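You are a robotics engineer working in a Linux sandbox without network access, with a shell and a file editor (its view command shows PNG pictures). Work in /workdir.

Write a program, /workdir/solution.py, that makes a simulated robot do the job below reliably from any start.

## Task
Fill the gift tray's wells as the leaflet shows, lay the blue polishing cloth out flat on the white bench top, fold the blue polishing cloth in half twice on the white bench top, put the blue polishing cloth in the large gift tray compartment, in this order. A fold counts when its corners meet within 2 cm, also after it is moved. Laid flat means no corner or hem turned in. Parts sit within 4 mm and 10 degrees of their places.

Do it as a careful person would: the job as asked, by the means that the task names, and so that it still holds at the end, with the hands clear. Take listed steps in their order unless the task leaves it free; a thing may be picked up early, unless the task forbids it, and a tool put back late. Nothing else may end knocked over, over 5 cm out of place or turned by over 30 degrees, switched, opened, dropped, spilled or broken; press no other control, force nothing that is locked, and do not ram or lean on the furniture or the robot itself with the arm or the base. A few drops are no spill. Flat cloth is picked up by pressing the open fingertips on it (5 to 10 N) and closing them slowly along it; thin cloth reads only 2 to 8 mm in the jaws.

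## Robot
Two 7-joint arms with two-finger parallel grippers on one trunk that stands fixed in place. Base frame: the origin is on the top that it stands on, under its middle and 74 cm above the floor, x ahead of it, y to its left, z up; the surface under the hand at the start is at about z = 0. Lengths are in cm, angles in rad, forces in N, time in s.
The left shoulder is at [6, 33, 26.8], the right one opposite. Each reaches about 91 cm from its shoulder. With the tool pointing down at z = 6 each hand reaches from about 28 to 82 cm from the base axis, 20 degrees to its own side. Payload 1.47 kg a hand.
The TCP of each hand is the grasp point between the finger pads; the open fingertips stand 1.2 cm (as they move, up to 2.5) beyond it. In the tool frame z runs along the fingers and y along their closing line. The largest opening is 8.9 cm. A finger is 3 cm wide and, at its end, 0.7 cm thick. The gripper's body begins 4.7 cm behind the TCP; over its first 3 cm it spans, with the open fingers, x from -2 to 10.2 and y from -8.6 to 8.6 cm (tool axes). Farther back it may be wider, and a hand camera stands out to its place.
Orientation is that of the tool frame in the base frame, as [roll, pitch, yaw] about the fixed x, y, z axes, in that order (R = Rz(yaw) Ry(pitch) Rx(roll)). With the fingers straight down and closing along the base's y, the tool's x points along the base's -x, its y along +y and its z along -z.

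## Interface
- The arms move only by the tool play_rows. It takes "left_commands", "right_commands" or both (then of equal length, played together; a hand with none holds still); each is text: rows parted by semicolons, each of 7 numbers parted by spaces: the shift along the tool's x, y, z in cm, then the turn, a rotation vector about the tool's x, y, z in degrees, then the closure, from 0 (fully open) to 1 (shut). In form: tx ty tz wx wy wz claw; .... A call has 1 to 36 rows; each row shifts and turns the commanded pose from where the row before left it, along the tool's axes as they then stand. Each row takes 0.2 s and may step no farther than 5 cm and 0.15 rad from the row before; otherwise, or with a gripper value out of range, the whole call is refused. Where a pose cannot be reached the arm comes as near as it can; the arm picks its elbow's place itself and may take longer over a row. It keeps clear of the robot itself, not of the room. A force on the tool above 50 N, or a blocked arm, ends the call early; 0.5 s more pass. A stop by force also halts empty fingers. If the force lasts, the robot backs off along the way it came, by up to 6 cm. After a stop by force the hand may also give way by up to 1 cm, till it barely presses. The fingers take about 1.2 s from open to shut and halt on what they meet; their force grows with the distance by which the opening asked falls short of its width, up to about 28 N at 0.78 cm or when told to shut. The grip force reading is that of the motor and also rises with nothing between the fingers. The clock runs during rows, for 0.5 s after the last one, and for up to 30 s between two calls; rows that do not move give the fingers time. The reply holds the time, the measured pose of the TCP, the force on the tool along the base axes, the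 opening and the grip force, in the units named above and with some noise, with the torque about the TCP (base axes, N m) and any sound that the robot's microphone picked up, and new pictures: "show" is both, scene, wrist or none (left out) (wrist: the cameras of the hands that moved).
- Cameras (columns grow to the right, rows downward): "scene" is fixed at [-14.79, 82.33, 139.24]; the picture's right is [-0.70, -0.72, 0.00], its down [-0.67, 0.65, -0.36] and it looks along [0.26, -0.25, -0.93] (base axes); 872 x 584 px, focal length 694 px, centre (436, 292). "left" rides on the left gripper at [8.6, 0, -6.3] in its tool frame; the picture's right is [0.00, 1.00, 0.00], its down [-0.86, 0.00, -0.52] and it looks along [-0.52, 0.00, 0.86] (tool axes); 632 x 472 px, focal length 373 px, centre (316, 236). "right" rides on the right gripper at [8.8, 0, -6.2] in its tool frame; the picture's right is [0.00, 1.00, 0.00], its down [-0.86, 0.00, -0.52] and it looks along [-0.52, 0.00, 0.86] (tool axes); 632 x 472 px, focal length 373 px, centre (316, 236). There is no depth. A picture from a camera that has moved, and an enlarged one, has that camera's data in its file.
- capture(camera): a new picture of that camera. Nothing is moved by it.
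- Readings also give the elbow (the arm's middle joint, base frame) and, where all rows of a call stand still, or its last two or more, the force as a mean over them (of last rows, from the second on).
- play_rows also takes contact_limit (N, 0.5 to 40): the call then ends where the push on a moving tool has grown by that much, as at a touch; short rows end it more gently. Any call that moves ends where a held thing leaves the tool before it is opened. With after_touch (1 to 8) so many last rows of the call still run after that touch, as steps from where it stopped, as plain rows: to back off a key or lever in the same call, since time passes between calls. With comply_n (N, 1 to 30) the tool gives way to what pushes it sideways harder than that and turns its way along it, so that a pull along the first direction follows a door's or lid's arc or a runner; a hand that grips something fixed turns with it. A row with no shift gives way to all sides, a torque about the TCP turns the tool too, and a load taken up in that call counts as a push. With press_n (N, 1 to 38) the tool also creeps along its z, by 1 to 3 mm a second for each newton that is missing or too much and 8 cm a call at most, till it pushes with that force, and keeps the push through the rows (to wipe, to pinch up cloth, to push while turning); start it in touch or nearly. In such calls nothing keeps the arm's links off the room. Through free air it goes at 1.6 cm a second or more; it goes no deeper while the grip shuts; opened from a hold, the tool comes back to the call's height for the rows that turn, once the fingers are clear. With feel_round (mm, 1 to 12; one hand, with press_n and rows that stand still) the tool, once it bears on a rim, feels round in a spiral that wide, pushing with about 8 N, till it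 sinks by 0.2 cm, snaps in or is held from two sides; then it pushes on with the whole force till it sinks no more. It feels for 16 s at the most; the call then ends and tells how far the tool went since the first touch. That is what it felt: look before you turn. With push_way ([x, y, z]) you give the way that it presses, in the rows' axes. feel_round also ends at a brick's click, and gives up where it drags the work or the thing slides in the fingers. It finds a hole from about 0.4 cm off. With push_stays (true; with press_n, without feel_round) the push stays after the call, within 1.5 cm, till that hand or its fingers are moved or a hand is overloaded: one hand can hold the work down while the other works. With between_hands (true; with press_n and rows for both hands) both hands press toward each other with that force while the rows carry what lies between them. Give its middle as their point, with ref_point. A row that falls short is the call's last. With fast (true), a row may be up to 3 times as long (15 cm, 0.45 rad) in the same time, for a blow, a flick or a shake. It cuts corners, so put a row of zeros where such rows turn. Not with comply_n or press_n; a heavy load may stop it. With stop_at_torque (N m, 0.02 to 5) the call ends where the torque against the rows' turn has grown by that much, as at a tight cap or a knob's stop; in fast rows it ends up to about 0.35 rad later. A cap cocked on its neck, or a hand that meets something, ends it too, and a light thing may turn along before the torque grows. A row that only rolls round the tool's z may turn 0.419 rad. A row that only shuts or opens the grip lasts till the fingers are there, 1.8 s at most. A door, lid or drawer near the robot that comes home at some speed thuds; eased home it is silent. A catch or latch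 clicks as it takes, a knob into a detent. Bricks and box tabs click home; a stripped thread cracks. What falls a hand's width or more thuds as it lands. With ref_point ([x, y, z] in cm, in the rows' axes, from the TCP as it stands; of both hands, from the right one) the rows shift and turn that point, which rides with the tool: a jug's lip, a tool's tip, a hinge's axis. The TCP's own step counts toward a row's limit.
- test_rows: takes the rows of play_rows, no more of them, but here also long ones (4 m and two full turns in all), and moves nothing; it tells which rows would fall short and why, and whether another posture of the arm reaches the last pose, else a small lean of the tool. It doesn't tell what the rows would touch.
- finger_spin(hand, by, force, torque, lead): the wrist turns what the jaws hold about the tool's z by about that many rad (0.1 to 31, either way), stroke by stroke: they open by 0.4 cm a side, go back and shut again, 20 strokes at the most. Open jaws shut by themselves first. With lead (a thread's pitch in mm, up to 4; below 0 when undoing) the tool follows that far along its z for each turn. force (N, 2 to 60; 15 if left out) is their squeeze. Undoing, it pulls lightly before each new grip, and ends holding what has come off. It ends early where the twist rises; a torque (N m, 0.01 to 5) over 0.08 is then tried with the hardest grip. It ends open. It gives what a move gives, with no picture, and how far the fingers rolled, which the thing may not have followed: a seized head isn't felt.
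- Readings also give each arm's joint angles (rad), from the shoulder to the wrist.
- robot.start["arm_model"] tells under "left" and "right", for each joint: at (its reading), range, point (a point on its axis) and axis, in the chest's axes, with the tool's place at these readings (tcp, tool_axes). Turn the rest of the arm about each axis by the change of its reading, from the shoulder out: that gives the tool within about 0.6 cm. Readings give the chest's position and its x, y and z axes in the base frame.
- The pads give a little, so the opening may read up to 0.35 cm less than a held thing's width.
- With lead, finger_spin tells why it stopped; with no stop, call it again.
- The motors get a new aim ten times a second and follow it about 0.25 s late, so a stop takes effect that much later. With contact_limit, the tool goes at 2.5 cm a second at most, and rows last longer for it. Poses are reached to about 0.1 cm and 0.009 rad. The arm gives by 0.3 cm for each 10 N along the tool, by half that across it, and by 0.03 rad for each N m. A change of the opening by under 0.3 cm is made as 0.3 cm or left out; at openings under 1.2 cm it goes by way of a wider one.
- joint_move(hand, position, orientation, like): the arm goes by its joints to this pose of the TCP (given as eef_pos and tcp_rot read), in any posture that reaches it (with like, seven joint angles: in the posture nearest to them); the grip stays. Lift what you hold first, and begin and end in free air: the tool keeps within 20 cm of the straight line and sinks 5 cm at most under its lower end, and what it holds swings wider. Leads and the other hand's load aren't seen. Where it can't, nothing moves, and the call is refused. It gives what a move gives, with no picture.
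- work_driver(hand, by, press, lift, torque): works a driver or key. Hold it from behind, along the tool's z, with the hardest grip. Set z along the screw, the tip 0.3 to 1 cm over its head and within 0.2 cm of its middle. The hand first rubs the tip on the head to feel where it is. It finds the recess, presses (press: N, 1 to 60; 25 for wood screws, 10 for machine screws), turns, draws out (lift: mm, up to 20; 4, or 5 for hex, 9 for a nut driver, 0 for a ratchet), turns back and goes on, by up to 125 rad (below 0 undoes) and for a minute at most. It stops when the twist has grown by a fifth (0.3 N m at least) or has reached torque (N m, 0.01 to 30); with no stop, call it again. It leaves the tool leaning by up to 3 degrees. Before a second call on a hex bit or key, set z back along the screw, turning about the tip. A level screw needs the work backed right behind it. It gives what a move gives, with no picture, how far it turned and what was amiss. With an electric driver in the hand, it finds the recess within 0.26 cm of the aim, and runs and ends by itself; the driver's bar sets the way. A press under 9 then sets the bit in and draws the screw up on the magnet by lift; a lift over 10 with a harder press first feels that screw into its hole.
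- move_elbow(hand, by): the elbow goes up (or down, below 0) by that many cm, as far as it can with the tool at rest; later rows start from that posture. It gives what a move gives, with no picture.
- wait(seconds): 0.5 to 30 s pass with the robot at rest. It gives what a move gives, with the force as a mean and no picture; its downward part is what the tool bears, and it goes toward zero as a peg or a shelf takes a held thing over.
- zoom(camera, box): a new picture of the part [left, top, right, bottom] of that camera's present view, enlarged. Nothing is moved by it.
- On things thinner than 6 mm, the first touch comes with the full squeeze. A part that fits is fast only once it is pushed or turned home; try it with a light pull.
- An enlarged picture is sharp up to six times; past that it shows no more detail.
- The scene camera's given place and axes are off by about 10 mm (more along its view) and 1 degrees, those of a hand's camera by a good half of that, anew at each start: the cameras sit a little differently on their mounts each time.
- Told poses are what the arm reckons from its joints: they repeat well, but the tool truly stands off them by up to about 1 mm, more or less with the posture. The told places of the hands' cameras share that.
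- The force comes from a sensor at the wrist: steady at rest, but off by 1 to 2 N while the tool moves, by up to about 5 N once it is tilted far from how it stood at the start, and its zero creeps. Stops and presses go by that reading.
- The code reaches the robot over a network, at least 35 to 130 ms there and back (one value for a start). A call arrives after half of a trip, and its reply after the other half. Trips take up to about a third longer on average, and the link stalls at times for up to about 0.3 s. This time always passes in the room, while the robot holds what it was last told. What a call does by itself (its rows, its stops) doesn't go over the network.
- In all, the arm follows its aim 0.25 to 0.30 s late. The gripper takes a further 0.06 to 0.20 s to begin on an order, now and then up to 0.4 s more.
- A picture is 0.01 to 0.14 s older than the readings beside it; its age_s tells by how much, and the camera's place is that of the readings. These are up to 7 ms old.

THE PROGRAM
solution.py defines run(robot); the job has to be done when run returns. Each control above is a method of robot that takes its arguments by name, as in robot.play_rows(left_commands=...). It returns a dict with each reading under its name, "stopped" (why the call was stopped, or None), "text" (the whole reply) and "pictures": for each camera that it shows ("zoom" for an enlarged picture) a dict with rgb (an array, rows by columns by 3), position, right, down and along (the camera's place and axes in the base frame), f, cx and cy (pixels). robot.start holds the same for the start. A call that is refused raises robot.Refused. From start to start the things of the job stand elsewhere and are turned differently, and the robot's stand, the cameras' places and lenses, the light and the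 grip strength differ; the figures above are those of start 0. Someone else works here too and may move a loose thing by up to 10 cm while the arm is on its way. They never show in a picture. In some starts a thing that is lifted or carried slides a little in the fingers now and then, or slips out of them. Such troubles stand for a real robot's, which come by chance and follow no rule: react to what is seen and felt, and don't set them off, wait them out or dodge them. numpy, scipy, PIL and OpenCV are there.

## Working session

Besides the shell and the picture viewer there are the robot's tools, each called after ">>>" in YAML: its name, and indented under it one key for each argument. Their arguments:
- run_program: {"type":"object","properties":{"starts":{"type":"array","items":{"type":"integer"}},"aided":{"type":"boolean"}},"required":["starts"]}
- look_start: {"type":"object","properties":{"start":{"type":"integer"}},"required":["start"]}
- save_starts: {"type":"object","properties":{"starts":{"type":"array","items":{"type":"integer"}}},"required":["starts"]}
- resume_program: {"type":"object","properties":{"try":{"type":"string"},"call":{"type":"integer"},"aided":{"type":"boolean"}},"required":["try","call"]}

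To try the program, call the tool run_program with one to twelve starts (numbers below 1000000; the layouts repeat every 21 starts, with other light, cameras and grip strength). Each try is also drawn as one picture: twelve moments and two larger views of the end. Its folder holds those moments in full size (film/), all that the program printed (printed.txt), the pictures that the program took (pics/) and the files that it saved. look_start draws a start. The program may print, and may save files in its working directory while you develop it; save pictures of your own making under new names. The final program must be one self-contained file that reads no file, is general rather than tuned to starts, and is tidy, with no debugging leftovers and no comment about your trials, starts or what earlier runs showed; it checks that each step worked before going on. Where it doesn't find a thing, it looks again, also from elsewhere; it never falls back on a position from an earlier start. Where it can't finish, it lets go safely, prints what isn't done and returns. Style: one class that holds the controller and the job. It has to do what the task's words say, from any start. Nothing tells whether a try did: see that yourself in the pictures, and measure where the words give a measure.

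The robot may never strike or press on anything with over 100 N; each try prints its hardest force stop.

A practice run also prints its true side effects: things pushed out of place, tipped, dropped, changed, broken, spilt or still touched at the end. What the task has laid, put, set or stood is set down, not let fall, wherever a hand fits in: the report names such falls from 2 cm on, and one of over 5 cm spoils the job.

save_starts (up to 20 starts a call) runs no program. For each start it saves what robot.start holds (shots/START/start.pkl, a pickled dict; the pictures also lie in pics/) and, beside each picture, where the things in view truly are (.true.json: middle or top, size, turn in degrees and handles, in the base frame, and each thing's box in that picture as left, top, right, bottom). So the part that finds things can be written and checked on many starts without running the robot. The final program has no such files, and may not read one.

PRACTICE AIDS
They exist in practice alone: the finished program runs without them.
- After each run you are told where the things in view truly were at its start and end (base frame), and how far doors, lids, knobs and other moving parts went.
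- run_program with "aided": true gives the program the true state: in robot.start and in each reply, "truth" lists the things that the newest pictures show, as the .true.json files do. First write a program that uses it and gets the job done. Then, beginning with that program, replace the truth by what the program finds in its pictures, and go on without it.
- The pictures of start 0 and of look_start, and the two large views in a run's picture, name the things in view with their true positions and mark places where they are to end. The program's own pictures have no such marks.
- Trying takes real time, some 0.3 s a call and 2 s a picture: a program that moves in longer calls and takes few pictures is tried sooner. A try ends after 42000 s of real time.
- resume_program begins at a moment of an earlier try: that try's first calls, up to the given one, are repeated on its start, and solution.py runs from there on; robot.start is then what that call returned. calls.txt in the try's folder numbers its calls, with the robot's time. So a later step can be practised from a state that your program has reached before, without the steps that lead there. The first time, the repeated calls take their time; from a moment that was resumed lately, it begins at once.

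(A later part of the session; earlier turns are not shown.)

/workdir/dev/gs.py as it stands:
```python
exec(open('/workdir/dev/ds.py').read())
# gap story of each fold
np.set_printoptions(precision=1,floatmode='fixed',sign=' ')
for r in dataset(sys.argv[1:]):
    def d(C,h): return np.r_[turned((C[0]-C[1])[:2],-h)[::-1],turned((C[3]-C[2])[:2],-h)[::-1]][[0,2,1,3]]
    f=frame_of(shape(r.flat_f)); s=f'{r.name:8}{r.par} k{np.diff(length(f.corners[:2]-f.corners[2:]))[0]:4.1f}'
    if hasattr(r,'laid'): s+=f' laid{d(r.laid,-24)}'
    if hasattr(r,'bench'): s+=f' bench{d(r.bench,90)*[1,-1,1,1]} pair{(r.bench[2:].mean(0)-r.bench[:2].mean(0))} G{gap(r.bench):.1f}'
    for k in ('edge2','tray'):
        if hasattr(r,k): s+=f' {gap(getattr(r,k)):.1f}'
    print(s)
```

>>> run_program:
  starts: [136,137,138,139,140,141,142,143,144,145,146,147]
  aided: true

```text
start 136: the program ran to its end; ended at 1497 s after 680 calls; force stops 0; side effects: none; picture: runs/149_start136/film.png
truly, at the start (base frame, cm): gift tray middle [24.9, 80.3, 1.1], turned -89.0 degrees; napkin ring middle [33.2, 41.3, 1.4], turned -97.0 degrees; thimble middle [40.9, 29.3, 1.4], turned -88.0 degrees; napkin ring middle [31.5, 56.0, 1.4], turned -83.0 degrees; pill pot middle [44.9, 37.1, 1.6], turned -89.0 degrees; polish phial middle [38.7, 61.0, 2.6], turned -83.0 degrees; brooch mount middle [12.9, 96.8, 1.3], turned -71.0 degrees; blue polishing cloth middle [19.5, 44.7, 1.6], its own corners [[13.7, 49.4, 0.1], [9.6, 43.4, 1.0], [29.2, 41.0, 0.1], [22.7, 53.4, 0.1]], 26% lying open; white bench top top [29.6, 19.2, 0.0], turned -90.0 degrees; large gift tray compartment top [18.7, 80.2, 0.4], turned -89.0 degrees; yellow t-shirt middle [19.9, -7.1, 3.2], its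 own corners (two of the hem, then the upper outer ends) [[12.0, -7.5, 0.1], [19.2, -6.7, 0.1], [24.8, -16.9, 0.1], [14.4, 0.6, 0.1]], the middle of its top edge [28.3, -9.3, 0.5], 20% lying open
truly, at the end (base frame, cm): gift tray middle [24.9, 80.2, 1.1], turned -89.0 degrees; napkin ring middle [31.5, 86.7, 1.9], turned -99.0 degrees; thimble middle [31.5, 80.3, 1.9], turned -103.0 degrees; napkin ring middle [31.6, 73.9, 1.9], turned -99.0 degrees; pill pot middle [37.6, 86.7, 2.1], turned -163.0 degrees; polish phial middle [37.7, 80.4, 3.1], turned -83.0 degrees; brooch mount middle [37.7, 74.0, 1.8], turned -89.0 degrees; blue polishing cloth middle [18.9, 80.8, 0.8], its own corners [[12.5, 73.6, 0.8], [12.2, 73.9, 0.6], [12.1, 73.6, 1.7], [11.7, 73.8, 1.2]], 26% lying open; large gift tray compartment top [18.7, 80.2, 0.4], turned -89.0 degrees; yellow t-shirt middle [19.9, -7.1, 3.2], its own corners (two of the hem, then the upper outer ends) [[12.0, -7.5, 0.1], [19.2, -6.7, 0.1], [24.8, -16.9, 0.1], [14.4, 0.6, 0.1]], the middle of its top edge [28.3, -9.3, 0.5], 20% lying open; leaflet middle [53.1, 67.6, 13.3], turned -89.0 degrees
DONE

start 137: the program ran to its end; ended at 1578 s after 738 calls; force stops 0; side effects: none; picture: runs/149_start137/film.png
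truly, at the start (base frame, cm): gift tray middle [15.0, 78.2, 1.1], turned -91.0 degrees; napkin ring middle [26.8, 54.3, 1.4], turned -104.0 degrees; thimble middle [33.0, 47.3, 1.4], turned -53.0 degrees; napkin ring middle [35.7, 69.5, 1.4], turned -110.0 degrees; pill pot middle [29.1, 33.1, 1.6], turned -98.0 degrees; polish phial middle [34.8, 62.6, 2.6], turned -94.0 degrees; brooch mount middle [25.1, 95.2, 1.3], turned -101.0 degrees; blue polishing cloth middle [19.5, 44.7, 1.6], its own corners [[13.7, 49.4, 0.1], [9.6, 43.4, 1.0], [29.2, 41.0, 0.1], [22.7, 53.4, 0.1]], 26% lying open; white bench top top [29.6, 19.2, 0.0], turned -90.0 degrees; large gift tray compartment top [8.7, 78.4, 0.4], turned -91.0 degrees; yellow t-shirt middle [19.9, -7.1, 3.2], its own corners (two of the hem, then the upper outer ends) [[12.0, -7.5, 0.1], [19.2, -6.7, 0.1], [24.8, -16.9, 0.1], [14.4, 0.6, 0.1]], the middle of its top edge [28.3, -9.3, 0.5], 20% lying open
truly, at the end (base frame, cm): gift tray middle [15.0, 78.1, 1.1], turned -91.0 degrees; napkin ring middle [21.7, 84.4, 1.9], turned -113.0 degrees; thimble middle [21.6, 78.0, 1.9], turned -68.0 degrees; napkin ring middle [21.5, 71.6, 1.9], turned -109.0 degrees; pill pot middle [27.8, 84.2, 2.1], turned -99.0 degrees; polish phial middle [27.7, 77.9, 3.1], turned -94.0 degrees; brooch mount middle [27.5, 71.5, 1.8], turned -91.0 degrees; blue polishing cloth middle [9.2, 78.7, 0.9], its own corners [[2.3, 72.1, 0.7], [2.5, 72.4, 0.6], [3.0, 71.9, 1.3], [2.2, 72.0, 1.4]], 26% lying open; white bench top top [29.6, 19.2, 0.0], turned -90.0 degrees; large gift tray compartment top [8.8, 78.3, 0.4], turned -91.0 degrees; yellow t-shirt middle [19.9, -7.1, 3.2], its own corners (two of the hem, then the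 upper outer ends) [[12.0, -7.5, 0.1], [19.2, -6.7, 0.1], [24.8, -16.9, 0.1], [14.4, 0.6, 0.1]], the middle of its top edge [28.3, -9.3, 0.5], 20% lying open; leaflet middle [52.1, 68.8, 13.3], turned -87.0 degrees
DONE

start 138: the program ran to its end; ended at 813 s after 412 calls; force stops 0; side effects: none; picture: runs/149_start138/film.png
truly, at the start (base frame, cm): gift tray middle [14.8, 70.1, 1.1], turned -89.0 degrees; napkin ring middle [46.3, 39.4, 1.4], turned -96.0 degrees; thimble middle [34.2, 31.3, 1.4], turned -99.0 degrees; napkin ring middle [29.3, 53.7, 1.4], turned -64.0 degrees; pill pot middle [37.3, 43.7, 1.6], turned -57.0 degrees; polish phial middle [38.7, 61.4, 2.6], turned -96.0 degrees; brooch mount middle [22.2, 87.4, 1.3], turned -58.0 degrees; blue polishing cloth middle [19.5, 44.7, 1.6], its own corners [[13.7, 49.4, 0.1], [9.6, 43.4, 1.0], [29.2, 41.0, 0.1], [22.7, 53.4, 0.1]], 26% lying open; white bench top top [29.6, 19.2, 0.0], turned -90.0 degrees; large gift tray compartment top [8.6, 70.0, 0.4], turned -89.0 degrees; yellow t-shirt middle [19.9, -7.1, 3.2], its own corners (two of the hem, then the upper outer ends) [[12.0, -7.5, 0.1], [19.2, -6.7, 0.1], [24.8, -16.9, 0.1], [14.4, 0.6, 0.1]], the middle of its top edge [28.3, -9.3, 0.5], 20% lying open
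truly, at the end (base frame, cm): gift tray middle [14.8, 70.0, 1.1], turned -89.0 degrees; napkin ring middle [21.5, 63.7, 1.9], turned -112.0 degrees; thimble middle [21.4, 70.1, 1.9], turned -98.0 degrees; napkin ring middle [21.4, 76.5, 1.9], turned -79.0 degrees; pill pot middle [27.5, 76.6, 2.1], turned -162.0 degrees; polish phial middle [27.5, 70.2, 3.1], turned -96.0 degrees; brooch mount middle [27.6, 63.8, 1.8], turned -89.0 degrees; blue polishing cloth middle [8.7, 69.6, 0.8], its own corners [[2.0, 76.3, 0.6], [2.3, 76.5, 0.6], [1.6, 76.3, 1.4], [1.8, 76.5, 1.4]], 25% lying open; white bench top top [29.6, 19.2, 0.0], turned -90.0 degrees; large gift tray compartment top [8.6, 70.0, 0.4], turned -89.0 degrees; yellow t-shirt middle [19.9, -7.1, 3.2], its own corners (two of the hem, then the upper outer ends) [[12.0, -7.5, 0.1], [19.2, -6.7, 0.1], [24.8, -16.9, 0.1], [14.4, 0.6, 0.1]], the middle of its top edge [28.3, -9.3, 0.5], 20% lying open; leaflet middle [52.6, 72.5, 13.3], turned -91.0 degrees
DONE

start 139: the program ran to its end; ended at 1112 s after 560 calls; force stops 0; side effects: none; picture: runs/149_start139/film.png
truly, at the start (base frame, cm): gift tray middle [22.8, 80.4, 1.1], turned -95.0 degrees; napkin ring middle [29.4, 58.1, 1.4], turned -91.0 degrees; thimble middle [32.0, 25.1, 1.4], turned -76.0 degrees; napkin ring middle [34.8, 64.9, 1.4], turned -70.0 degrees; pill pot middle [42.9, 38.7, 1.6], turned -109.0 degrees; polish phial middle [43.1, 45.4, 2.6], turned -81.0 degrees; brooch mount middle [11.8, 95.6, 1.3], turned -85.0 degrees; blue polishing cloth middle [19.5, 44.7, 1.6], its own corners [[13.7, 49.4, 0.1], [9.6, 43.4, 1.0], [29.2, 41.0, 0.1], [22.7, 53.4, 0.1]], 26% lying open; white bench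 top top [29.6, 19.2, 0.0], turned -90.0 degrees; large gift tray compartment top [16.6, 80.9, 0.4], turned -95.0 degrees; yellow t-shirt middle [19.9, -7.1, 3.2], its own corners (two of the hem, then the upper outer ends) [[12.0, -7.5, 0.1], [19.2, -6.7, 0.1], [24.8, -16.9, 0.1], [14.4, 0.6, 0.1]], the middle of its top edge [28.3, -9.3, 0.5], 20% lying open
truly, at the end (base frame, cm): gift tray middle [22.8, 80.4, 1.1], turned -95.0 degrees; napkin ring middle [28.9, 73.5, 1.9], turned -106.0 degrees; thimble middle [29.3, 79.8, 1.9], turned -90.0 degrees; napkin ring middle [30.0, 86.2, 1.9], turned -84.0 degrees; pill pot middle [35.9, 85.8, 2.1], turned 41.0 degrees; polish phial middle [35.6, 79.4, 3.1], turned -82.0 degrees; brooch mount middle [35.1, 73.0, 1.8], turned -4.0 degrees; blue polishing cloth middle [16.7, 81.4, 0.8], its own corners [[10.0, 74.5, 1.2], [9.7, 74.9, 1.1], [10.5, 75.2, 1.5], [10.2, 74.4, 1.1]], 26% lying open; white bench top top [29.6, 19.2, 0.0], turned -90.0 degrees; large gift tray compartment top [16.6, 80.9, 0.4], turned -95.0 degrees; yellow t-shirt middle [19.9, -7.1, 3.2], its own corners (two of the hem, then the upper outer ends) [[12.0, -7.5, 0.1], [19.2, -6.7, 0.1], [24.8, -16.9, 0.1], [14.4, 0.6, 0.1]], the middle of its top edge [28.3, -9.3, 0.5], 20% lying open; leaflet middle [52.2, 73.4, 13.3], turned -92.0 degrees
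DONE

start 140: the program ran to its end; ended at 1292 s after 616 calls; force stops 0; side effects: none; picture: runs/149_start140/film.png
truly, at the start (base frame, cm): gift tray middle [14.9, 71.1, 1.1], turned -92.0 degrees; napkin ring middle [36.1, 49.4, 1.4], turned -109.0 degrees; thimble middle [30.4, 24.3, 1.4], turned -89.0 degrees; napkin ring middle [36.3, 67.4, 1.4], turned -83.0 degrees; pill pot middle [30.4, 31.7, 1.6], turned -124.0 degrees; polish phial middle [35.7, 58.0, 2.6], turned -80.0 degrees; brooch mount middle [3.9, 86.7, 1.3], turned -104.0 degrees; blue polishing cloth middle [19.5, 44.7, 1.6], its own corners [[13.7, 49.4, 0.1], [9.6, 43.4, 1.0], [29.2, 41.0, 0.1], [22.7, 53.4, 0.1]], 26% lying open; white bench top top [29.6, 19.2, 0.0], turned -90.0 degrees; large gift tray compartment top [8.7, 71.3, 0.4], turned -92.0 degrees; yellow t-shirt middle [19.9, -7.1, 3.2], its own corners (two of the hem, then the upper outer ends) [[12.0, -7.5, 0.1], [19.2, -6.7, 0.1], [24.8, -16.9, 0.1], [14.4, 0.6, 0.1]], the middle of its top edge [28.3, -9.3, 0.5], 20% lying open
truly, at the end (base frame, cm): gift tray middle [15.0, 71.0, 1.1], turned -92.0 degrees; napkin ring middle [21.9, 77.2, 1.9], turned -124.0 degrees; thimble middle [21.5, 70.8, 1.9], turned -105.0 degrees; napkin ring middle [21.4, 64.4, 1.9], turned -148.0 degrees; pill pot middle [28.0, 77.0, 2.1], turned -124.0 degrees; polish phial middle [27.7, 70.7, 3.1], turned -80.0 degrees; brooch mount middle [27.5, 64.2, 1.8], turned -92.0 degrees; blue polishing cloth middle [9.7, 71.1, 1.3], its own corners [[2.7, 77.7, 0.9], [4.0, 75.9, 0.9], [2.7, 77.7, 0.6], [2.6, 77.7, 0.7]], 24% lying open; white bench top top [29.6, 19.2, 0.0], turned -90.0 degrees; large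 gift tray compartment top [8.8, 71.2, 0.4], turned -92.0 degrees; yellow t-shirt middle [19.9, -7.1, 3.2], its own corners (two of the hem, then the upper outer ends) [[12.0, -7.5, 0.1], [19.2, -6.7, 0.1], [24.8, -16.9, 0.1], [14.4, 0.6, 0.1]], the middle of its top edge [28.3, -9.3, 0.5], 20% lying open; leaflet middle [51.6, 63.0, 13.3], turned -90.0 degrees
DONE

start 141: the program ran to its end; ended at 819 s after 421 calls; force stops 0; side effects: none; picture: runs/149_start141/film.png
truly, at the start (base frame, cm): gift tray middle [16.4, 70.4, 1.1], turned -87.0 degrees; napkin ring middle [34.5, 51.3, 1.4], turned -61.0 degrees; thimble middle [36.1, 44.8, 1.4], turned -70.0 degrees; napkin ring middle [38.1, 69.9, 1.4], turned -86.0 degrees; pill pot middle [26.1, 32.1, 1.6], turned -68.0 degrees; polish phial middle [37.9, 59.2, 2.6], turned -89.0 degrees; brooch mount middle [9.2, 94.3, 1.3], turned -89.0 degrees; blue polishing cloth middle [19.5, 44.7, 1.6], its own corners [[13.7, 49.4, 0.1], [9.6, 43.4, 1.0], [29.2, 41.0, 0.1], [22.7, 53.4, 0.1]], 26% lying open; white bench top top [29.6, 19.2, 0.0], turned -90.0 degrees; large gift tray compartment top [10.1, 70.1, 0.4], turned -87.0 degrees; yellow t-shirt middle [19.9, -7.1, 3.2], its own corners (two of the hem, then the upper outer ends) [[12.0, -7.5, 0.1], [19.2, -6.7, 0.1], [24.8, -16.9, 0.1], [14.4, 0.6, 0.1]], the middle of its top edge [28.3, -9.3, 0.5], 20% lying open
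truly, at the end (base frame, cm): gift tray middle [16.4, 70.4, 1.1], turned -87.0 degrees; napkin ring middle [22.7, 77.1, 1.9], turned -77.0 degrees; thimble middle [22.9, 70.7, 1.9], turned -70.0 degrees; napkin ring middle [23.3, 64.4, 1.9], turned -114.0 degrees; pill pot middle [28.7, 77.4, 2.1], turned -156.0 degrees; polish phial middle [29.1, 70.9, 3.1], turned -89.0 degrees; brooch mount middle [29.3, 64.6, 1.8], turned -87.0 degrees; blue polishing cloth middle [10.5, 69.6, 0.9], its own corners [[3.5, 75.8, 0.7], [3.4, 75.9, 0.6], [3.4, 75.9, 1.1], [3.5, 76.3, 1.2]], 26% lying open; white bench top top [29.6, 19.2, 0.0], turned -90.0 degrees; large gift tray compartment top [10.1, 70.1, 0.4], turned -87.0 degrees; yellow t-shirt middle [19.9, -7.1, 3.2], its own corners (two of the hem, then the upper outer ends) [[12.0, -7.5, 0.1], [19.2, -6.7, 0.1], [24.8, -16.9, 0.1], [14.4, 0.6, 0.1]], the middle of its top edge [28.3, -9.3, 0.5], 20% lying open; leaflet middle [52.1, 72.1, 13.3], turned -88.0 degrees
DONE

start 142: the program ran to its end; ended at 1207 s after 609 calls; force stops 0; side effects: none; picture: runs/149_start142/film.png
truly, at the start (base frame, cm): gift tray middle [16.3, 73.0, 1.1], turned -93.0 degrees; napkin ring middle [37.4, 50.3, 1.4], turned -74.0 degrees; thimble middle [35.0, 39.5, 1.4], turned -111.0 degrees; napkin ring middle [25.9, 58.0, 1.4], turned -98.0 degrees; pill pot middle [29.4, 51.1, 1.6], turned -95.0 degrees; polish phial middle [38.1, 60.3, 2.6], turned -76.0 degrees; brooch mount middle [20.4, 88.4, 1.3], turned -129.0 degrees; blue polishing cloth middle [19.5, 44.7, 1.6], its own corners [[13.6, 49.4, 0.1], [9.6, 43.4, 1.0], [29.2, 41.0, 0.1], [22.7, 53.4, 0.1]], 26% lying open; white bench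 top top [29.6, 19.2, 0.0], turned -90.0 degrees; large gift tray compartment top [10.0, 73.3, 0.4], turned -93.0 degrees; yellow t-shirt middle [19.9, -7.1, 3.2], its own corners (two of the hem, then the upper outer ends) [[12.0, -7.5, 0.1], [19.2, -6.7, 0.1], [24.8, -16.9, 0.1], [14.4, 0.6, 0.1]], the middle of its top edge [28.3, -9.3, 0.5], 20% lying open
truly, at the end (base frame, cm): gift tray middle [16.3, 72.9, 1.1], turned -94.0 degrees; napkin ring middle [22.6, 66.2, 1.9], turned -89.0 degrees; thimble middle [22.9, 72.5, 1.9], turned -126.0 degrees; napkin ring middle [23.4, 79.0, 1.9], turned -127.0 degrees; pill pot middle [29.4, 78.6, 2.1], turned 161.0 degrees; polish phial middle [29.0, 72.1, 3.1], turned -75.0 degrees; brooch mount middle [28.6, 65.8, 1.8], turned -94.0 degrees; blue polishing cloth middle [10.8, 73.1, 0.9], its own corners [[3.8, 79.3, 0.9], [3.7, 79.5, 0.6], [4.3, 79.9, 1.1], [4.1, 80.2, 1.1]], 27% lying open; white bench top top [29.6, 19.2, 0.0], turned -90.0 degrees; large gift tray compartment top [10.1, 73.3, 0.4], turned -94.0 degrees; yellow t-shirt middle [19.9, -7.1, 3.2], its own corners (two of the hem, then the upper outer ends) [[12.0, -7.5, 0.1], [19.2, -6.7, 0.1], [24.8, -16.9, 0.1], [14.4, 0.6, 0.1]], the middle of its top edge [28.3, -9.3, 0.5], 20% lying open; leaflet middle [51.7, 71.3, 13.3], turned -92.0 degrees
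DONE

start 143: the program ran to its end; ended at 1804 s after 865 calls; force stops 0; side effects: none; picture: runs/149_start143/film.png
truly, at the start (base frame, cm): gift tray middle [15.7, 76.9, 1.1], turned -93.0 degrees; napkin ring middle [45.7, 46.1, 1.4], turned -96.0 degrees; thimble middle [33.5, 24.6, 1.4], turned -91.0 degrees; napkin ring middle [30.7, 56.6, 1.4], turned -63.0 degrees; pill pot middle [37.7, 43.9, 1.6], turned -99.0 degrees; polish phial middle [39.3, 59.9, 2.6], turned -77.0 degrees; brooch mount middle [25.5, 94.2, 1.3], turned -112.0 degrees; blue polishing cloth middle [19.5, 44.7, 1.6], its own corners [[13.7, 49.4, 0.1], [9.6, 43.4, 1.0], [29.2, 41.0, 0.1], [22.7, 53.4, 0.1]], 26% lying open; large gift tray compartment top [9.5, 77.3, 0.4], turned -93.0 degrees; yellow t-shirt middle [19.9, -7.1, 3.2], its own corners (two of the hem, then the upper outer ends) [[12.0, -7.5, 0.1], [19.2, -6.7, 0.1], [24.8, -16.9, 0.1], [14.4, 0.6, 0.1]], the middle of its top edge [28.3, -9.3, 0.5], 20% lying open; leaflet middle [52.7, 74.1, 13.3], turned -91.0 degrees
truly, at the end (base frame, cm): gift tray middle [15.8, 76.9, 1.1], turned -93.0 degrees; napkin ring middle [22.0, 70.2, 1.9], turned -51.0 degrees; thimble middle [22.4, 76.6, 1.9], turned -106.0 degrees; napkin ring middle [22.6, 83.1, 1.9], turned -78.0 degrees; pill pot middle [28.7, 82.7, 2.1], turned 156.0 degrees; polish phial middle [28.5, 76.2, 3.1], turned -77.0 degrees; brooch mount middle [28.1, 69.9, 1.8], turned -93.0 degrees; blue polishing cloth middle [9.9, 77.8, 0.8], its own corners [[2.9, 70.5, 0.8], [3.0, 70.6, 0.7], [2.9, 71.2, 0.7], [3.1, 71.4, 0.6]], 26% lying open; large gift tray compartment top [9.5, 77.2, 0.4], turned -93.0 degrees; yellow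 t-shirt middle [19.9, -7.1, 3.2], its own corners (two of the hem, then the upper outer ends) [[12.0, -7.5, 0.1], [19.2, -6.7, 0.1], [24.8, -16.9, 0.1], [14.4, 0.6, 0.1]], the middle of its top edge [28.3, -9.3, 0.5], 20% lying open; leaflet middle [52.7, 74.1, 13.3], turned -91.0 degrees
DONE

start 144: the program ran to its end; ended at 829 s after 442 calls; force stops 0; side effects: none; picture: runs/149_start144/film.png
truly, at the start (base frame, cm): gift tray middle [14.7, 68.6, 1.1], turned -81.0 degrees; napkin ring middle [48.5, 38.5, 1.4], turned -78.0 degrees; thimble middle [37.7, 27.0, 1.4], turned -66.0 degrees; napkin ring middle [36.2, 68.7, 1.4], turned -73.0 degrees; pill pot middle [38.9, 44.3, 1.6], turned -122.0 degrees; polish phial middle [30.5, 49.9, 2.6], turned -78.0 degrees; brooch mount middle [13.7, 90.0, 1.3], turned -102.0 degrees; blue polishing cloth middle [19.5, 44.7, 1.6], its own corners [[13.7, 49.4, 0.1], [9.6, 43.4, 1.0], [29.2, 41.0, 0.1], [22.7, 53.4, 0.1]], 26% lying open; white bench top top [29.6, 19.2, 0.0], turned -90.0 degrees; large gift tray compartment top [8.5, 67.6, 0.4], turned -81.0 degrees; yellow t-shirt middle [19.9, -7.1, 3.2], its own corners (two of the hem, then the upper outer ends) [[12.0, -7.5, 0.1], [19.2, -6.7, 0.1], [24.8, -16.9, 0.1], [14.4, 0.6, 0.1]], the middle of its top edge [28.3, -9.3, 0.5], 20% lying open
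truly, at the end (base frame, cm): gift tray middle [14.7, 68.6, 1.1], turned -81.0 degrees; napkin ring middle [22.3, 63.4, 1.9], turned -77.0 degrees; thimble middle [21.3, 69.6, 1.9], turned -66.0 degrees; napkin ring middle [20.2, 76.0, 1.9], turned -87.0 degrees; pill pot middle [26.3, 76.9, 2.1], turned 134.0 degrees; polish phial middle [27.3, 70.6, 3.1], turned -94.0 degrees; brooch mount middle [28.3, 64.3, 1.8], turned -81.0 degrees; blue polishing cloth middle [9.3, 67.1, 0.9], its own corners [[1.3, 72.9, 0.7], [1.1, 72.9, 0.8], [1.2, 72.8, 1.0], [2.3, 72.9, 0.6]], 26% lying open; white bench top top [29.6, 19.2, 0.0], turned -90.0 degrees; large gift tray compartment top [8.6, 67.6, 0.4], turned -81.0 degrees; yellow t-shirt middle [19.9, -7.1, 3.2], its own corners (two of the hem, then the upper outer ends) [[12.0, -7.5, 0.1], [19.2, -6.7, 0.1], [24.8, -16.9, 0.1], [14.4, 0.6, 0.1]], the middle of its top edge [28.3, -9.3, 0.5], 20% lying open; leaflet middle [50.6, 73.0, 13.3], turned -89.0 degrees
DONE

start 145: the program ran to its end; ended at 2875 s after 1334 calls; force stops 0; side effects: none; picture: runs/149_start145/film.png
truly, at the start (base frame, cm): gift tray middle [13.9, 77.6, 1.1], turned -82.0 degrees; napkin ring middle [33.3, 50.1, 1.4], turned -52.0 degrees; thimble middle [39.2, 33.8, 1.4], turned -88.0 degrees; napkin ring middle [39.5, 66.6, 1.4], turned -102.0 degrees; pill pot middle [33.7, 42.8, 1.6], turned -66.0 degrees; polish phial middle [32.5, 59.2, 2.6], turned -77.0 degrees; brooch mount middle [19.9, 95.6, 1.3], turned -92.0 degrees; blue polishing cloth middle [19.5, 44.7, 1.6], its own corners [[13.6, 49.4, 0.1], [9.6, 43.4, 1.0], [29.2, 41.0, 0.1], [22.7, 53.4, 0.1]], 26% lying open; white bench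 top top [29.6, 19.2, 0.0], turned -90.0 degrees; large gift tray compartment top [7.7, 76.7, 0.4], turned -82.0 degrees; yellow t-shirt middle [19.9, -7.1, 3.2], its own corners (two of the hem, then the upper outer ends) [[12.0, -7.5, 0.1], [19.2, -6.7, 0.1], [24.8, -16.9, 0.1], [14.4, 0.6, 0.1]], the middle of its top edge [28.3, -9.3, 0.5], 20% lying open
truly, at the end (base frame, cm): gift tray middle [13.9, 77.6, 1.1], turned -82.0 degrees; napkin ring middle [19.5, 84.9, 1.9], turned -67.0 degrees; thimble middle [20.4, 78.6, 1.9], turned 38.0 degrees; napkin ring middle [21.4, 72.2, 1.9], turned -87.0 degrees; pill pot middle [25.5, 85.9, 2.1], turned 162.0 degrees; polish phial middle [26.5, 79.5, 3.1], turned -78.0 degrees; brooch mount middle [27.3, 73.2, 1.8], turned -82.0 degrees; blue polishing cloth middle [8.2, 76.5, 0.8], its own corners [[0.7, 82.1, 1.8], [0.9, 82.7, 1.0], [-0.1, 82.0, 1.4], [0.1, 81.6, 1.2]], 27% lying open; white bench top top [29.6, 19.2, 0.0], turned -90.0 degrees; large gift tray compartment top [7.7, 76.7, 0.4], turned -82.0 degrees; yellow t-shirt middle [19.9, -7.1, 3.2], its own corners (two of the hem, then the upper outer ends) [[12.0, -7.5, 0.1], [19.2, -6.7, 0.1], [24.8, -16.9, 0.1], [14.4, 0.6, 0.1]], the middle of its top edge [28.3, -9.3, 0.5], 20% lying open; leaflet middle [53.1, 68.1, 13.3], turned -90.0 degrees
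DONE

start 146: the program ran to its end; ended at 821 s after 431 calls; force stops 0; side effects: none; picture: runs/149_start146/film.png
truly, at the start (base frame, cm): gift tray middle [17.0, 71.0, 1.1], turned -91.0 degrees; napkin ring middle [44.6, 38.6, 1.4], turned -110.0 degrees; thimble middle [30.4, 31.5, 1.4], turned -62.0 degrees; napkin ring middle [38.3, 68.0, 1.4], turned -80.0 degrees; pill pot middle [34.0, 41.2, 1.6], turned -107.0 degrees; polish phial middle [31.7, 53.7, 2.6], turned -107.0 degrees; brooch mount middle [21.5, 89.5, 1.3], turned -82.0 degrees; blue polishing cloth middle [19.5, 44.7, 1.6], its own corners [[13.7, 49.4, 0.1], [9.6, 43.4, 1.0], [29.2, 41.0, 0.1], [22.7, 53.4, 0.1]], 26% lying open; white bench top top [29.6, 19.2, 0.0], turned -90.0 degrees; large gift tray compartment top [10.8, 71.0, 0.4], turned -91.0 degrees; yellow t-shirt middle [19.9, -7.1, 3.2], its own corners (two of the hem, then the upper outer ends) [[12.0, -7.5, 0.1], [19.2, -6.7, 0.1], [24.8, -16.9, 0.1], [14.4, 0.6, 0.1]], the middle of its top edge [28.3, -9.3, 0.5], 20% lying open
truly, at the end (base frame, cm): gift tray middle [17.1, 70.9, 1.1], turned -91.0 degrees; napkin ring middle [23.6, 64.5, 1.9], turned -140.0 degrees; thimble middle [23.7, 70.8, 1.9], turned -77.0 degrees; napkin ring middle [23.8, 77.2, 1.9], turned -164.0 degrees; pill pot middle [29.9, 77.1, 2.1], turned 178.0 degrees; polish phial middle [29.8, 70.7, 3.1], turned -107.0 degrees; brooch mount middle [29.8, 64.3, 1.8], turned -91.0 degrees; blue polishing cloth middle [11.3, 70.9, 0.8], its own corners [[4.3, 77.3, 0.6], [4.3, 77.5, 0.6], [4.1, 77.6, 1.8], [4.2, 77.5, 1.3]], 26% lying open; white bench top top [29.6, 19.2, 0.0], turned -90.0 degrees; large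 gift tray compartment top [10.9, 71.0, 0.4], turned -91.0 degrees; yellow t-shirt middle [19.9, -7.1, 3.2], its own corners (two of the hem, then the upper outer ends) [[12.0, -7.5, 0.1], [19.2, -6.7, 0.1], [24.8, -16.9, 0.1], [14.4, 0.6, 0.1]], the middle of its top edge [28.3, -9.3, 0.5], 20% lying open; leaflet middle [52.1, 75.0, 13.3], turned -89.0 degrees
DONE

start 147: the program ran to its end; ended at 766 s after 397 calls; force stops 0; side effects: none; picture: runs/149_start147/film.png
truly, at the start (base frame, cm): gift tray middle [23.1, 80.3, 1.1], turned -88.0 degrees; napkin ring middle [45.9, 43.6, 1.4], turned -110.0 degrees; thimble middle [36.8, 26.2, 1.4], turned -66.0 degrees; napkin ring middle [30.1, 62.7, 1.4], turned -126.0 degrees; pill pot middle [29.4, 32.3, 1.6], turned -116.0 degrees; polish phial middle [34.5, 46.4, 2.6], turned -54.0 degrees; brooch mount middle [10.3, 95.4, 1.3], turned -62.0 degrees; blue polishing cloth middle [19.5, 44.7, 1.6], its own corners [[13.7, 49.4, 0.1], [9.6, 43.4, 1.0], [29.2, 41.0, 0.1], [22.7, 53.4, 0.1]], 26% lying open; white bench top top [29.6, 19.2, 0.0], turned -90.0 degrees; large gift tray compartment top [16.8, 80.1, 0.4], turned -88.0 degrees; yellow t-shirt middle [19.9, -7.1, 3.2], its own corners (two of the hem, then the upper outer ends) [[12.0, -7.5, 0.1], [19.2, -6.7, 0.1], [24.8, -16.9, 0.1], [14.4, 0.6, 0.1]], the middle of its top edge [28.3, -9.3, 0.5], 20% lying open
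truly, at the end (base frame, cm): gift tray middle [23.1, 80.3, 1.1], turned -88.0 degrees; napkin ring middle [29.9, 74.2, 1.9], turned -79.0 degrees; thimble middle [29.7, 80.5, 1.9], turned -65.0 degrees; napkin ring middle [29.5, 87.0, 1.9], turned -142.0 degrees; pill pot middle [35.5, 87.2, 2.1], turned -116.0 degrees; polish phial middle [35.9, 80.8, 3.1], turned -54.0 degrees; brooch mount middle [36.0, 74.4, 1.8], turned -88.0 degrees; blue polishing cloth middle [17.8, 80.1, 1.2], its own corners [[10.9, 73.7, 0.6], [11.1, 73.7, 0.6], [10.7, 73.5, 1.5], [10.7, 73.8, 1.3]], 23% lying open; white bench top top [29.6, 19.2, 0.0], turned -90.0 degrees; large gift tray compartment top [16.8, 80.1, 0.4], turned -88.0 degrees; yellow t-shirt middle [19.9, -7.1, 3.2], its own corners (two of the hem, then the upper outer ends) [[12.0, -7.5, 0.1], [19.2, -6.7, 0.1], [24.8, -16.9, 0.1], [14.4, 0.6, 0.1]], the middle of its top edge [28.3, -9.3, 0.5], 20% lying open; leaflet middle [52.0, 72.0, 13.3], turned -88.0 degrees
DONE
```

```bash
cd /workdir; ls runs | tail -14; python3 dev/gs.py '149_*' | tail -30; python3 dev/rs.py '149_*' | cut -c1-420
```

```text
147_start135
148_start134
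149_start136
149_start137
149_start138
149_start139
149_start140
149_start141
149_start142
149_start143
149_start144
149_start145
149_start146
149_start147
149_136 shsh k 0.0 laid[-0.2  0.1 -0.2 -0.0] bench[-0.4 -0.1 -0.3  0.3] pair[ 0.7  0.3  0.9] G1.6 1.9 1.1
149_137 shsh k-0.4 laid[ 0.0  0.5 -0.9 -0.1]
149_137 shsh k 0.4 laid[ 0.8  0.0 -0.7 -0.4] bench[ 0.3 -0.2 -0.5 -0.5] pair[ 0.2  0.0  0.7] G1.1 1.7 1.0
149_138 shsh k-0.5 laid[ 0.0  0.9 -0.4 -0.3] bench[ 0.0  0.3 -0.5 -0.1] pair[ 0.5  0.2  0.8] G1.2 1.6 1.1
149_139 shsh k-0.0 laid[ 0.2 -0.0  0.0 -0.8] bench[ 0.2 -0.5 -0.0 -0.7] pair[ 0.4 -0.5  0.1] G0.9 0.8 0.9
149_140 hshs k-0.2 laid[-0.2 -0.8 -0.4 -2.1] bench[ 0.0 -1.3 -0.6 -1.8] pair[-0.4 -0.9  0.2] G2.3 2.2 2.3
149_141 shsh k-0.4 laid[ 0.4  0.8 -0.2 -1.0] bench[ 0.2  0.2 -0.2 -0.6] pair[ 1.0 -0.4  0.6] G1.4 1.1 0.7
149_142 shsh k 0.6 laid[-0.2  0.5 -0.1 -0.8] bench[-0.2 -0.0 -0.2 -0.3] pair[ 1.3 -0.8  0.5] G1.7 1.6 1.0
149_143 shsh k 0.8 laid[ 0.4  1.3 -0.7 -0.0] bench[ 0.3  0.5 -0.6 -0.2] pair[ 0.4  0.6  0.1] G1.1 1.7 0.9
149_144 shsh k 0.5 laid[ 0.5  1.2 -1.4 -0.8] bench[ 0.2  0.2 -1.2 -0.3] pair[ 0.7  0.5  0.0] G1.5 1.6 1.2
149_145 shsh k 0.3 laid[ 6.2  0.4 -5.8 -3.1] bench[ 5.4 -0.4 -6.4 -0.8] pair[ 3.1  3.3  0.1] G9.1 8.9 18.3
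149_145 shsh k 0.2 laid[ 1.1  0.8  0.3 -0.1] bench[ 0.4 -0.1 -0.2  0.1] pair[ 0.9 -1.1 -0.0] G1.6 1.5 1.4
149_146 shsh k 0.6 laid[ 0.4  1.0 -0.3 -0.2] bench[ 0.2  0.7 -0.3 -0.1] pair[ 0.9 -0.1  0.9] G1.6 1.6 1.3
149_147 shsh k 0.1 laid[ 0.5  1.0 -0.0 -0.1] bench[ 0.5  0.3  0.1 -0.1] pair[ 0.7  0.1  0.9] G1.5 1.7 1.0
136 | O !NR 50% | L 81% hL 81% hR 86% hR 86% fl.3/.4 FR.3/.4 | L 83% hF 82% hL 90% FL.3/.4 fr.4/.0 | L 98% fl.3/.5 FR.0/.0 | L 100% FL.4/.5 fr.3/.7 nl.3/.0 NR.1/.7 | FOLD TRAY
137 | O 74% | L 97% fl.3/.0 FR.4/.0 | L 97% FL1.1/.4 s 1.1/.2 fr.2/.0 nl.3/.0 NR.5/.3 | FOLD !the_cloth's_corners_do | O 49% | L 56% | L 53% | L 96% fl.4/.0 FR.3/.5 | L 98% FL.6/.7 fr-.0/.0 nl.5/.0 NR.3/.4 | FOLD TRAY
138 | O 89% hF 97% FL.6/.8 fr.1/.1 nl.2/.4 NR.2/.0 | FOLD TRAY
139 | O 89% hF 96% FL.4/.1 fr-.0/.1 | L 97% fl.8/.6 FR.6/.8 NL.4/.0 nr-.1/.1 | L 96% FL.8/.7 fr.3/.5 nl.8/.0 NR.2/.0 | FOLD TRAY
140 | O !the_cloth_slipped_out_ 36% | O 94% FL.4/.0 fr.4/.4 | L !the_cloth_slipped_out_ 32% | O 64% | L 95% FL1.1/.6 s 1.1/.8 u 1.1/1.6 fr.2/.3 | L 95% fl.3/.2 FR.2/.0 NL1.1/.1 s 1.1/.3 nr.2/.3 | FOLD TRAY
141 | O 94% hF 96% FL.5/.6 fr.4/1.2 nl.2/.0 NR.4/.2 | FOLD TRAY
142 | O 96% FL.9/.5 s 1.0/.4 fr-.0/.5 | L 98% fl.4/.9 FR1.0/.3 s 1.1/.2 | L 98% FL.5/.7 fr.4/.6 nl.4/.0 NR1.2/.6 s !NR | L 98% fl.4/1.0 FR.5/.7 | L 98% FL.5/.7 fr.3/.3 nl.4/.1 NR.5/.3 | FOLD TRAY
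143 | O 98% FL1.0/.9 u 1.5/1.2 fr.4/.0 | L 97% hL 97% fl.5/.1 FR.9/.0 s .9/.0 !NR fl.5/.1 FR.9/.0 s .9/.0 !NR fl.4/.1 FR.9/.0 s .9/.0 | O !NR 51% | L 75% | L !the_cloth_slipped_out_ 40% | O 62% | L 97% FL1.2/1.1 u .3/.5 fr.4/.0 nl.4/.0 NR1.0/1.0 u 1.7/2.1 | L 98% fl.1/.6 FR.3/.1 | L 99% FL1.0/.7 s 1.0/.8 u .4/.5 fr.4/.1 nl.3/.0 NR.3/.0 | FOLD TRAY
144 | O 82% hF 97% FL.0/.6 fr-.1/.1 nl.4/1.3 u .0/.0 NR.3/.0 | FOLD TRAY
145 | O miss !NR 31% | O 88% hF 93% FL.9/.2 s .9/1.0 fr.1/.3 nl.7/.6 NR.6/1.0 | FOLD TRAY !the_cloth_isn't_folded !NR | O 88% hF 89% hL 89% hR !NR 89% FL.6/.0 fr1.0/1.2 u .7/1.1 !the_right_hand_fell_sh hF 90% hL 90% hR !NR 90% FL.6/.0 fr.3/.4 !the_right_hand_fell_sh hF 90% hL 90% hR !NR 90% FL.6/.0 fr.2/.1 | O 85% hL 85% hR 93% hR 93% FL1.2/1.1 u .2/.3 fr.7/.8 | L 85% hF 87% hR 87% fl-.2/.1 FR.5/.6 | L 95% FL1.0/1.1 
146 | O 95% FL.6/.8 fr.1/.0 nl.2/.2 NR.3/.0 | FOLD TRAY
147 | O 95% FL.5/.9 fr.9/1.0 nl-.0/.3 NR.4/.0 | FOLD TRAY
```

```bash
cd /workdir && cat dev/ds.py | head -40; cat tmp/t46.py; grep -n "FRAME\|SHORT\|STACK" runs/149_start140/log.txt | cut -c1-170 | tail -16; grep -n "FRAME\|SHORT\|STACK\|RAISE" runs/149_start145/log.txt | cut -c1-170 | head -22
```

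```text
exec(open('/workdir/dev/off.py').read())
import re,json
def dataset(pats):
  R=[]
  for f in sorted(sum([glob.glob(f'/workdir/runs/{a}/log.txt') for a in pats],[])):
    L=open(f).read().split('\n'); who=''; r=None; last=None; cap=None
    for l in L:
        if l.startswith('#'):
            who=l
            if ' cap ' in l: cap=f[:-7]+'c%03d.pkl'%int(l.split()[0][1:])
            m=re.search(r' ([lr]) \[([^\]]*)\]',l)
            if m and r is not None:
                p=np.array([float(x) for x in m[2].split()]); p[:3]+=fingertip(0.2)*axes_of(p)[:,2]
                if 'fold_lengthwise>pinch' in l: r['pinch'+m[1]]=p
                if 'fold_across>take_overhang>grip' in l: r['grip']=p; r['gw']=float(l.split('w=')[1].split(',')[0]); r['ngrip']=r.get('ngrip',0)+1
                if 'fold_across>steer' in l: r['end']=p; r['endcall']=int(l.split()[0][1:])
                if 'lay_in_tray' in l: r['stow']=1
        if l.startswith('SHORT'):
            o=[int(x) for x in re.findall(r'c(\d)',l)]; o=[o[i] for i in (2,1,0,3)]
            sh=np.array([float(x) for x in re.findall(r'c\d (\S+)',l)])[[2,1,0,3]]
            r=dict(name=f.split('runs/')[-1][:-8].replace('start',''),order=o,par=''.join('hs'[i%2] for i in o),flat=last[o],flat_f=cap,short=sh); R.append(r)
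        if l.startswith('CLOTH'):
            last=np.array(json.loads(l[6:].split(' open')[0]))
            if r is None: continue
            k=None
            if 'spread_cloth' in who: r=None; continue
            if 'fold_lengthwise' in who: k='lifted' if 'lifted' not in r else 'laid'
            elif 'fold_across>steer' in who: k='held'
            elif 'fold_across>slip_off' in who: k='freed'
            elif 'slide_to' in who: k='edge2' if 'held' in r else 'edge1'
            elif 'see_folded' in who: k='tray' if 'stow' in r else 'bench' if 'held' in r else 'strip'
            if k: r[k]=last[r['order']]; r[k+'_f']=cap
  return [SimpleNamespace(**r) for r in R]
def gap(C): return length(C[:,None]-C).max()
def rt(C,a=0):
    d=turned(C[:,:2]-C[:,:2].mean(0),-a-45); return d[:,0],-d[:,1]
def modes(C,a=0):
    r,t=rt(C,a); M=np.array([[1,-1,1,-1],[-1,-1,1,1],[1,-1,-1,1]])/2; return np.r_[M@t,M@r]
COL=[(0,0,255),(0,200,0),(255,0,255),(0,255,255)]
def crop(f,C,mid,half,px=320,z=0.3,text=''):
exec(open('/workdir/dev/ds.py').read())
np.set_printoptions(precision=1,floatmode='fixed',sign=' ')
def K(c): return length(c[1,:2]-c[3,:2])-length(c[0,:2]-c[2,:2])
for f in sorted(glob.glob('runs/14[67]_*/log.txt')):
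    L=open(f).read().split('\n')
    caps=[(int(l.split()[0][1:]),l) for l in L if ' cap ' in l]
    for (n,l),(n2,l2) in zip(caps,caps[1:]):
        if 'finish_off>see_cloth' in l and 'spread_cloth>see_cloth' in l2:
            p=f[:-7]+'c%03d.pkl'%n; j,v=restore(p); c=shape(p); fr=frame_of(c)
            C=np.array([t for t in load(p)['truth'] if 'polishing' in t['name']][0]['own_corners']); par='hs'[length(C[:,:2]-fr.corners[2]).argmin()%2]
            lack=max([0,*(x.lack for t in (0,90,180,270) for x in hem_flaws(c,t))])
            print(f[5:-8].replace('start',''),n,par,f'mid{fr.middle-LANE[:2]} h{fr.heading:.0f} reach {j.fold_reach(fr)} k {K(fr.corners):.1f} stray {fr.stray:.1f} blunt {fr.blunt:.1f} lack {lack:.1f} sides{fr.sides}')
249:FRAME area 0.97 mid [35.9  25.59] h -27 sides [29.07 29.02 28.13 27.21] skew 0.2 stray 1.4 blunt [0.8  0.95 1.42 1.37]
273:FRAME area 0.97 mid [35.94 25.64] h -27 sides [28.99 29.1  28.29 27.13] skew 0.3 stray 1.5 blunt [0.81 1.   1.47 1.36]
405:FRAME area 0.98 mid [36.82 26.  ] h -26 sides [28.65 28.24 29.04 28.23] skew -0.7 stray 3.2 blunt [0.51 0.61 3.15 0.08]
451:FRAME area 0.99 mid [37.09 26.01] h -26 sides [28.61 28.   28.99 28.89] skew -1.0 stray 2.3 blunt [0.89 0.58 2.34 0.06]
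490:FRAME area 0.99 mid [34.79 24.7 ] h -23 sides [28.7  27.86 28.77 28.71] skew -0.0 stray 1.4 blunt [0.51 0.82 0.64 1.43]
515:FRAME area 0.99 mid [34.81 24.72] h -23 sides [28.72 27.82 28.79 28.8 ] skew -0.0 stray 1.5 blunt [0.59 0.78 0.62 1.46]
549:FRAME area 0.98 mid [34.82 24.74] h -23 sides [28.7  27.88 28.84 28.65] skew -0.2 stray 1.4 blunt [0.59 0.74 0.61 1.42]
551:SHORT c0 0.3 z0.5 | c3 0.1 z0.1 | c2 0.0 z0.5 | c1 2.1 z0.1
578:FRAME area 0.50 mid [31.16 26.52] h -116 sides [13.99 29.41 14.54 28.69] skew 1.2 stray 1.0 blunt [0.28 0.42 0.05 0.97]
591:FRAME area 0.52 mid [20.46 48.88] h -12 sides [14.65 28.65 14.96 29.35] skew 1.7 stray 1.5 blunt [0.43 0.09 0.17 1.46]
604:FRAME area 0.51 mid [ 7.52 50.41] h 2 sides [14.45 29.12 15.18 28.81] skew 0.8 stray 1.1 blunt [0.35 0.07 0.06 1.09]
624:STACK 1.51 [-0.75 -0.35  0.75 -0.55  0.7  -0.45  0.3  -0.1 ] [21.21 58.1 ]
631:FRAME area 0.26 mid [15.08 50.55] h -0 sides [14.6  14.32 14.82 14.9 ] skew 0.3 stray 0.6 blunt [0.62 0.13 0.14 0.44]
650:FRAME area 0.26 mid [15.53 51.52] h 104 sides [14.56 14.08 14.79 15.04] skew 0.7 stray 0.7 blunt [0.66 0.07 0.1  0.29]
661:FRAME area 0.26 mid [ 0.69 48.04] h 103 sides [14.61 14.01 14.59 15.25] skew 0.5 stray 0.8 blunt [0.82 0.23 0.12 0.11]
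692:FRAME area 0.24 mid [10.03 70.68] h -2 sides [11.85 15.06 15.97 15.18] skew 3.0 stray 1.5 blunt [0.91 0.04 0.29 1.54]
128:    !! RAISE no fallen thimble lies there fill_wells>pick_up>approach>seek>see_fallen
270:    !! RAISE no room for the left hand take_trailing_corner>bite>touch_down>best_way
341:FRAME area 0.92 mid [34.17 22.5 ] h -24 sides [28.53 24.41 28.04 29.83] skew -0.8 stray 2.6 blunt [1.94 2.59 0.05 1.35]
361:FRAME area 0.96 mid [34.83 22.08] h -23 sides [28.42 28.09 27.88 27.96] skew 1.9 stray 1.0 blunt [0.9  0.17 0.2  0.98]
397:FRAME area 0.96 mid [34.83 22.07] h -23 sides [28.44 28.11 27.97 27.94] skew 2.0 stray 1.1 blunt [0.43 0.23 0.18 1.1 ]
421:FRAME area 0.96 mid [34.83 22.04] h -23 sides [28.5  28.01 27.87 28.11] skew 1.8 stray 1.0 blunt [0.5  0.17 0.15 1.02]
437:FRAME area 1.01 mid [33.88 21.61] h -21 sides [28.7  28.97 29.06 28.5 ] skew 0.3 stray 1.3 blunt [0.44 0.11 0.19 1.28]
439:SHORT c1 0.6 z1.4 | c2 -0.3 z0.6 | c3 0.6 z1.5 | c0 1.4 z0.1
467:FRAME area 0.51 mid [30.72 26.27] h -116 sides [14.06 29.82 14.61 28.76] skew 0.1 stray 1.0 blunt [0.08 0.27 0.54 0.98]
481:FRAME area 0.52 mid [20.38 49.27] h -8 sides [14.52 28.62 14.99 29.42] skew -0.3 stray 1.3 blunt [0.38 0.21 0.05 1.31]
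494:FRAME area 0.52 mid [ 7.84 50.51] h 1 sides [14.42 28.75 14.98 29.43] skew -0.4 stray 1.0 blunt [0.36 0.07 0.38 0.97]
514:STACK 1.20 [ 0.25 -0.2   0.6   0.55  0.55  0.65  0.5   0.7 ] [22.35 57.94]
520:FRAME area 0.27 mid [16.04 50.77] h 3 sides [15.1  15.06 15.14 14.59] skew 0.1 stray 0.6 blunt [0.15 0.55 0.13 0.32]
539:FRAME area 0.26 mid [15.08 51.29] h 101 sides [14.33 14.93 14.63 14.87] skew 1.6 stray 0.7 blunt [0.18 0.67 0.02 0.27]
550:FRAME area 0.26 mid [ 0.6  48.01] h 103 sides [14.28 15.04 14.5  14.98] skew 1.6 stray 0.7 blunt [0.61 0.72 0.08 0.23]
581:FRAME area 0.34 mid [ 9.21 73.77] h 26 sides [16.21 14.04 24.32 15.56] skew -4.0 stray 2.6 blunt [0.27 0.89 2.6  1.34]
582:    !! RAISE the cloth isn't folded neatly run>run>work>pack_cloth>see_folded
630:    !! RAISE no room for the left hand take_trailing_corner>bite>touch_down>best_way
701:FRAME area 0.91 mid [35.98 25.99] h -31 sides [28.08 26.19 27.24 28.92] skew -2.0 stray 2.2 blunt [1.48 0.07 1.12 2.18]
721:FRAME area 0.92 mid [36.06 25.87] h -32 sides [28.36 26.71 27.11 28.85] skew -1.4 stray 2.2 blunt [1.4  0.14 1.1  2.18]
734:FRAME area 0.91 mid [36.13 26.38] h -33 sides [28.33 27.27 26.34 28.36] skew -1.3 stray 1.4 blunt [1.31 0.1  1.2  1.35]
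742:    !! RAISE no room for the right hand finish_off>smooth_hems>__enter__>hand_at>best_way
```

```bash
cd /workdir && sed -i "s/runs\/14\[67\]_\*/runs\/149_*/" tmp/t46.py && python3 tmp/t46.py | sort -k3,3 -s | cut -c1-150
```

```text
149_136 351 h mid[-1.9 -1.7] h-18 reach 12.8 k -1.5 stray 2.3 blunt 1.3 lack 2.7 sides[ 25.9  25.7  27.9  29.5]
149_136 484 h mid[-1.2  0.2] h-25 reach 12.8 k 0.2 stray 2.1 blunt 2.1 lack 0.0 sides[ 29.1  28.7  28.9  29.3]
149_137 254 h mid[-0.2  0.3] h-26 reach 12.8 k -0.7 stray 1.7 blunt 1.7 lack 0.0 sides[ 29.1  28.4  28.9  28.4]
149_137 544 h mid[-1.1  0.6] h-24 reach 12.8 k -0.4 stray 1.8 blunt 1.8 lack 0.0 sides[ 28.8  29.0  28.9  28.0]
149_142 300 h mid[-0.6 -0.6] h-22 reach 12.8 k -0.8 stray 0.7 blunt 0.7 lack 0.0 sides[ 29.0  28.2  28.6  29.1]
149_142 418 h mid[-0.6 -0.4] h-23 reach 12.8 k -0.6 stray 0.7 blunt 0.7 lack 0.0 sides[ 29.0  27.9  28.8  29.3]
149_143 319 h mid[-1.5  3.5] h-34 reach 12.8 k -0.6 stray 2.3 blunt 2.3 lack 1.5 sides[ 28.7  29.1  28.7  28.2]
149_143 362 h mid[-1.5  3.6] h-34 reach 12.8 k -0.5 stray 2.4 blunt 2.4 lack 1.5 sides[ 28.6  29.1  28.6  28.2]
149_143 404 h mid[-1.5  3.5] h-34 reach 12.8 k -0.7 stray 2.3 blunt 2.3 lack 1.6 sides[ 28.7  29.1  28.7  28.1]
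149_143 652 h mid[-1.0 -0.2] h-22 reach 12.8 k -0.8 stray 1.2 blunt 1.2 lack 0.0 sides[ 28.8  28.5  29.2  29.2]
149_145 1116 h mid[-0.9  1.0] h-27 reach 12.8 k 1.4 stray 2.6 blunt 2.6 lack 2.9 sides[ 25.6  26.8  30.0  26.4]
149_136 436 s mid[ 3.7  2.2] h-41 reach 11.8 k 3.0 stray 2.5 blunt 1.5 lack 4.1 sides[ 26.4  28.9  30.0  25.0]
149_139 287 s mid[ 3.0 -1.5] h-19 reach 12.8 k 1.3 stray 1.6 blunt 1.6 lack 0.0 sides[ 28.2  28.5  29.3  28.3]
149_140 280 s mid[ 1.2  0.6] h-27 reach None k 0.3 stray 1.5 blunt 1.5 lack 1.8 sides[ 29.0  29.1  28.3  27.1]
149_140 413 s mid[ 2.4  1.0] h-26 reach None k -1.0 stray 2.3 blunt 2.3 lack 1.2 sides[ 28.6  28.0  29.0  28.9]
149_142 242 s mid[ 0.7 -0.8] h-23 reach 12.8 k 0.2 stray 1.0 blunt 0.8 lack 0.0 sides[ 27.8  26.7  29.2  29.5]
149_145 739 s mid[ 1.3  0.9] h-33 reach 11.8 k -1.4 stray 1.6 blunt 1.6 lack 3.7 sides[ 28.9  27.3  25.7  28.7]
149_145 808 s mid[ 1.3  1.0] h-33 reach 11.8 k -0.6 stray 1.4 blunt 1.4 lack 3.6 sides[ 29.1  27.5  25.4  28.6]
149_145 882 s mid[ 3.0  5.0] h-39 reach None k -0.3 stray 1.1 blunt 1.1 lack 3.1 sides[ 28.9  28.7  25.9  27.3]
149_145 1021 s mid[-1.7 -4.6] h-27 reach 12.8 k 1.7 stray 2.8 blunt 2.8 lack 2.9 sides[ 29.2  27.6  27.6  29.4]
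```

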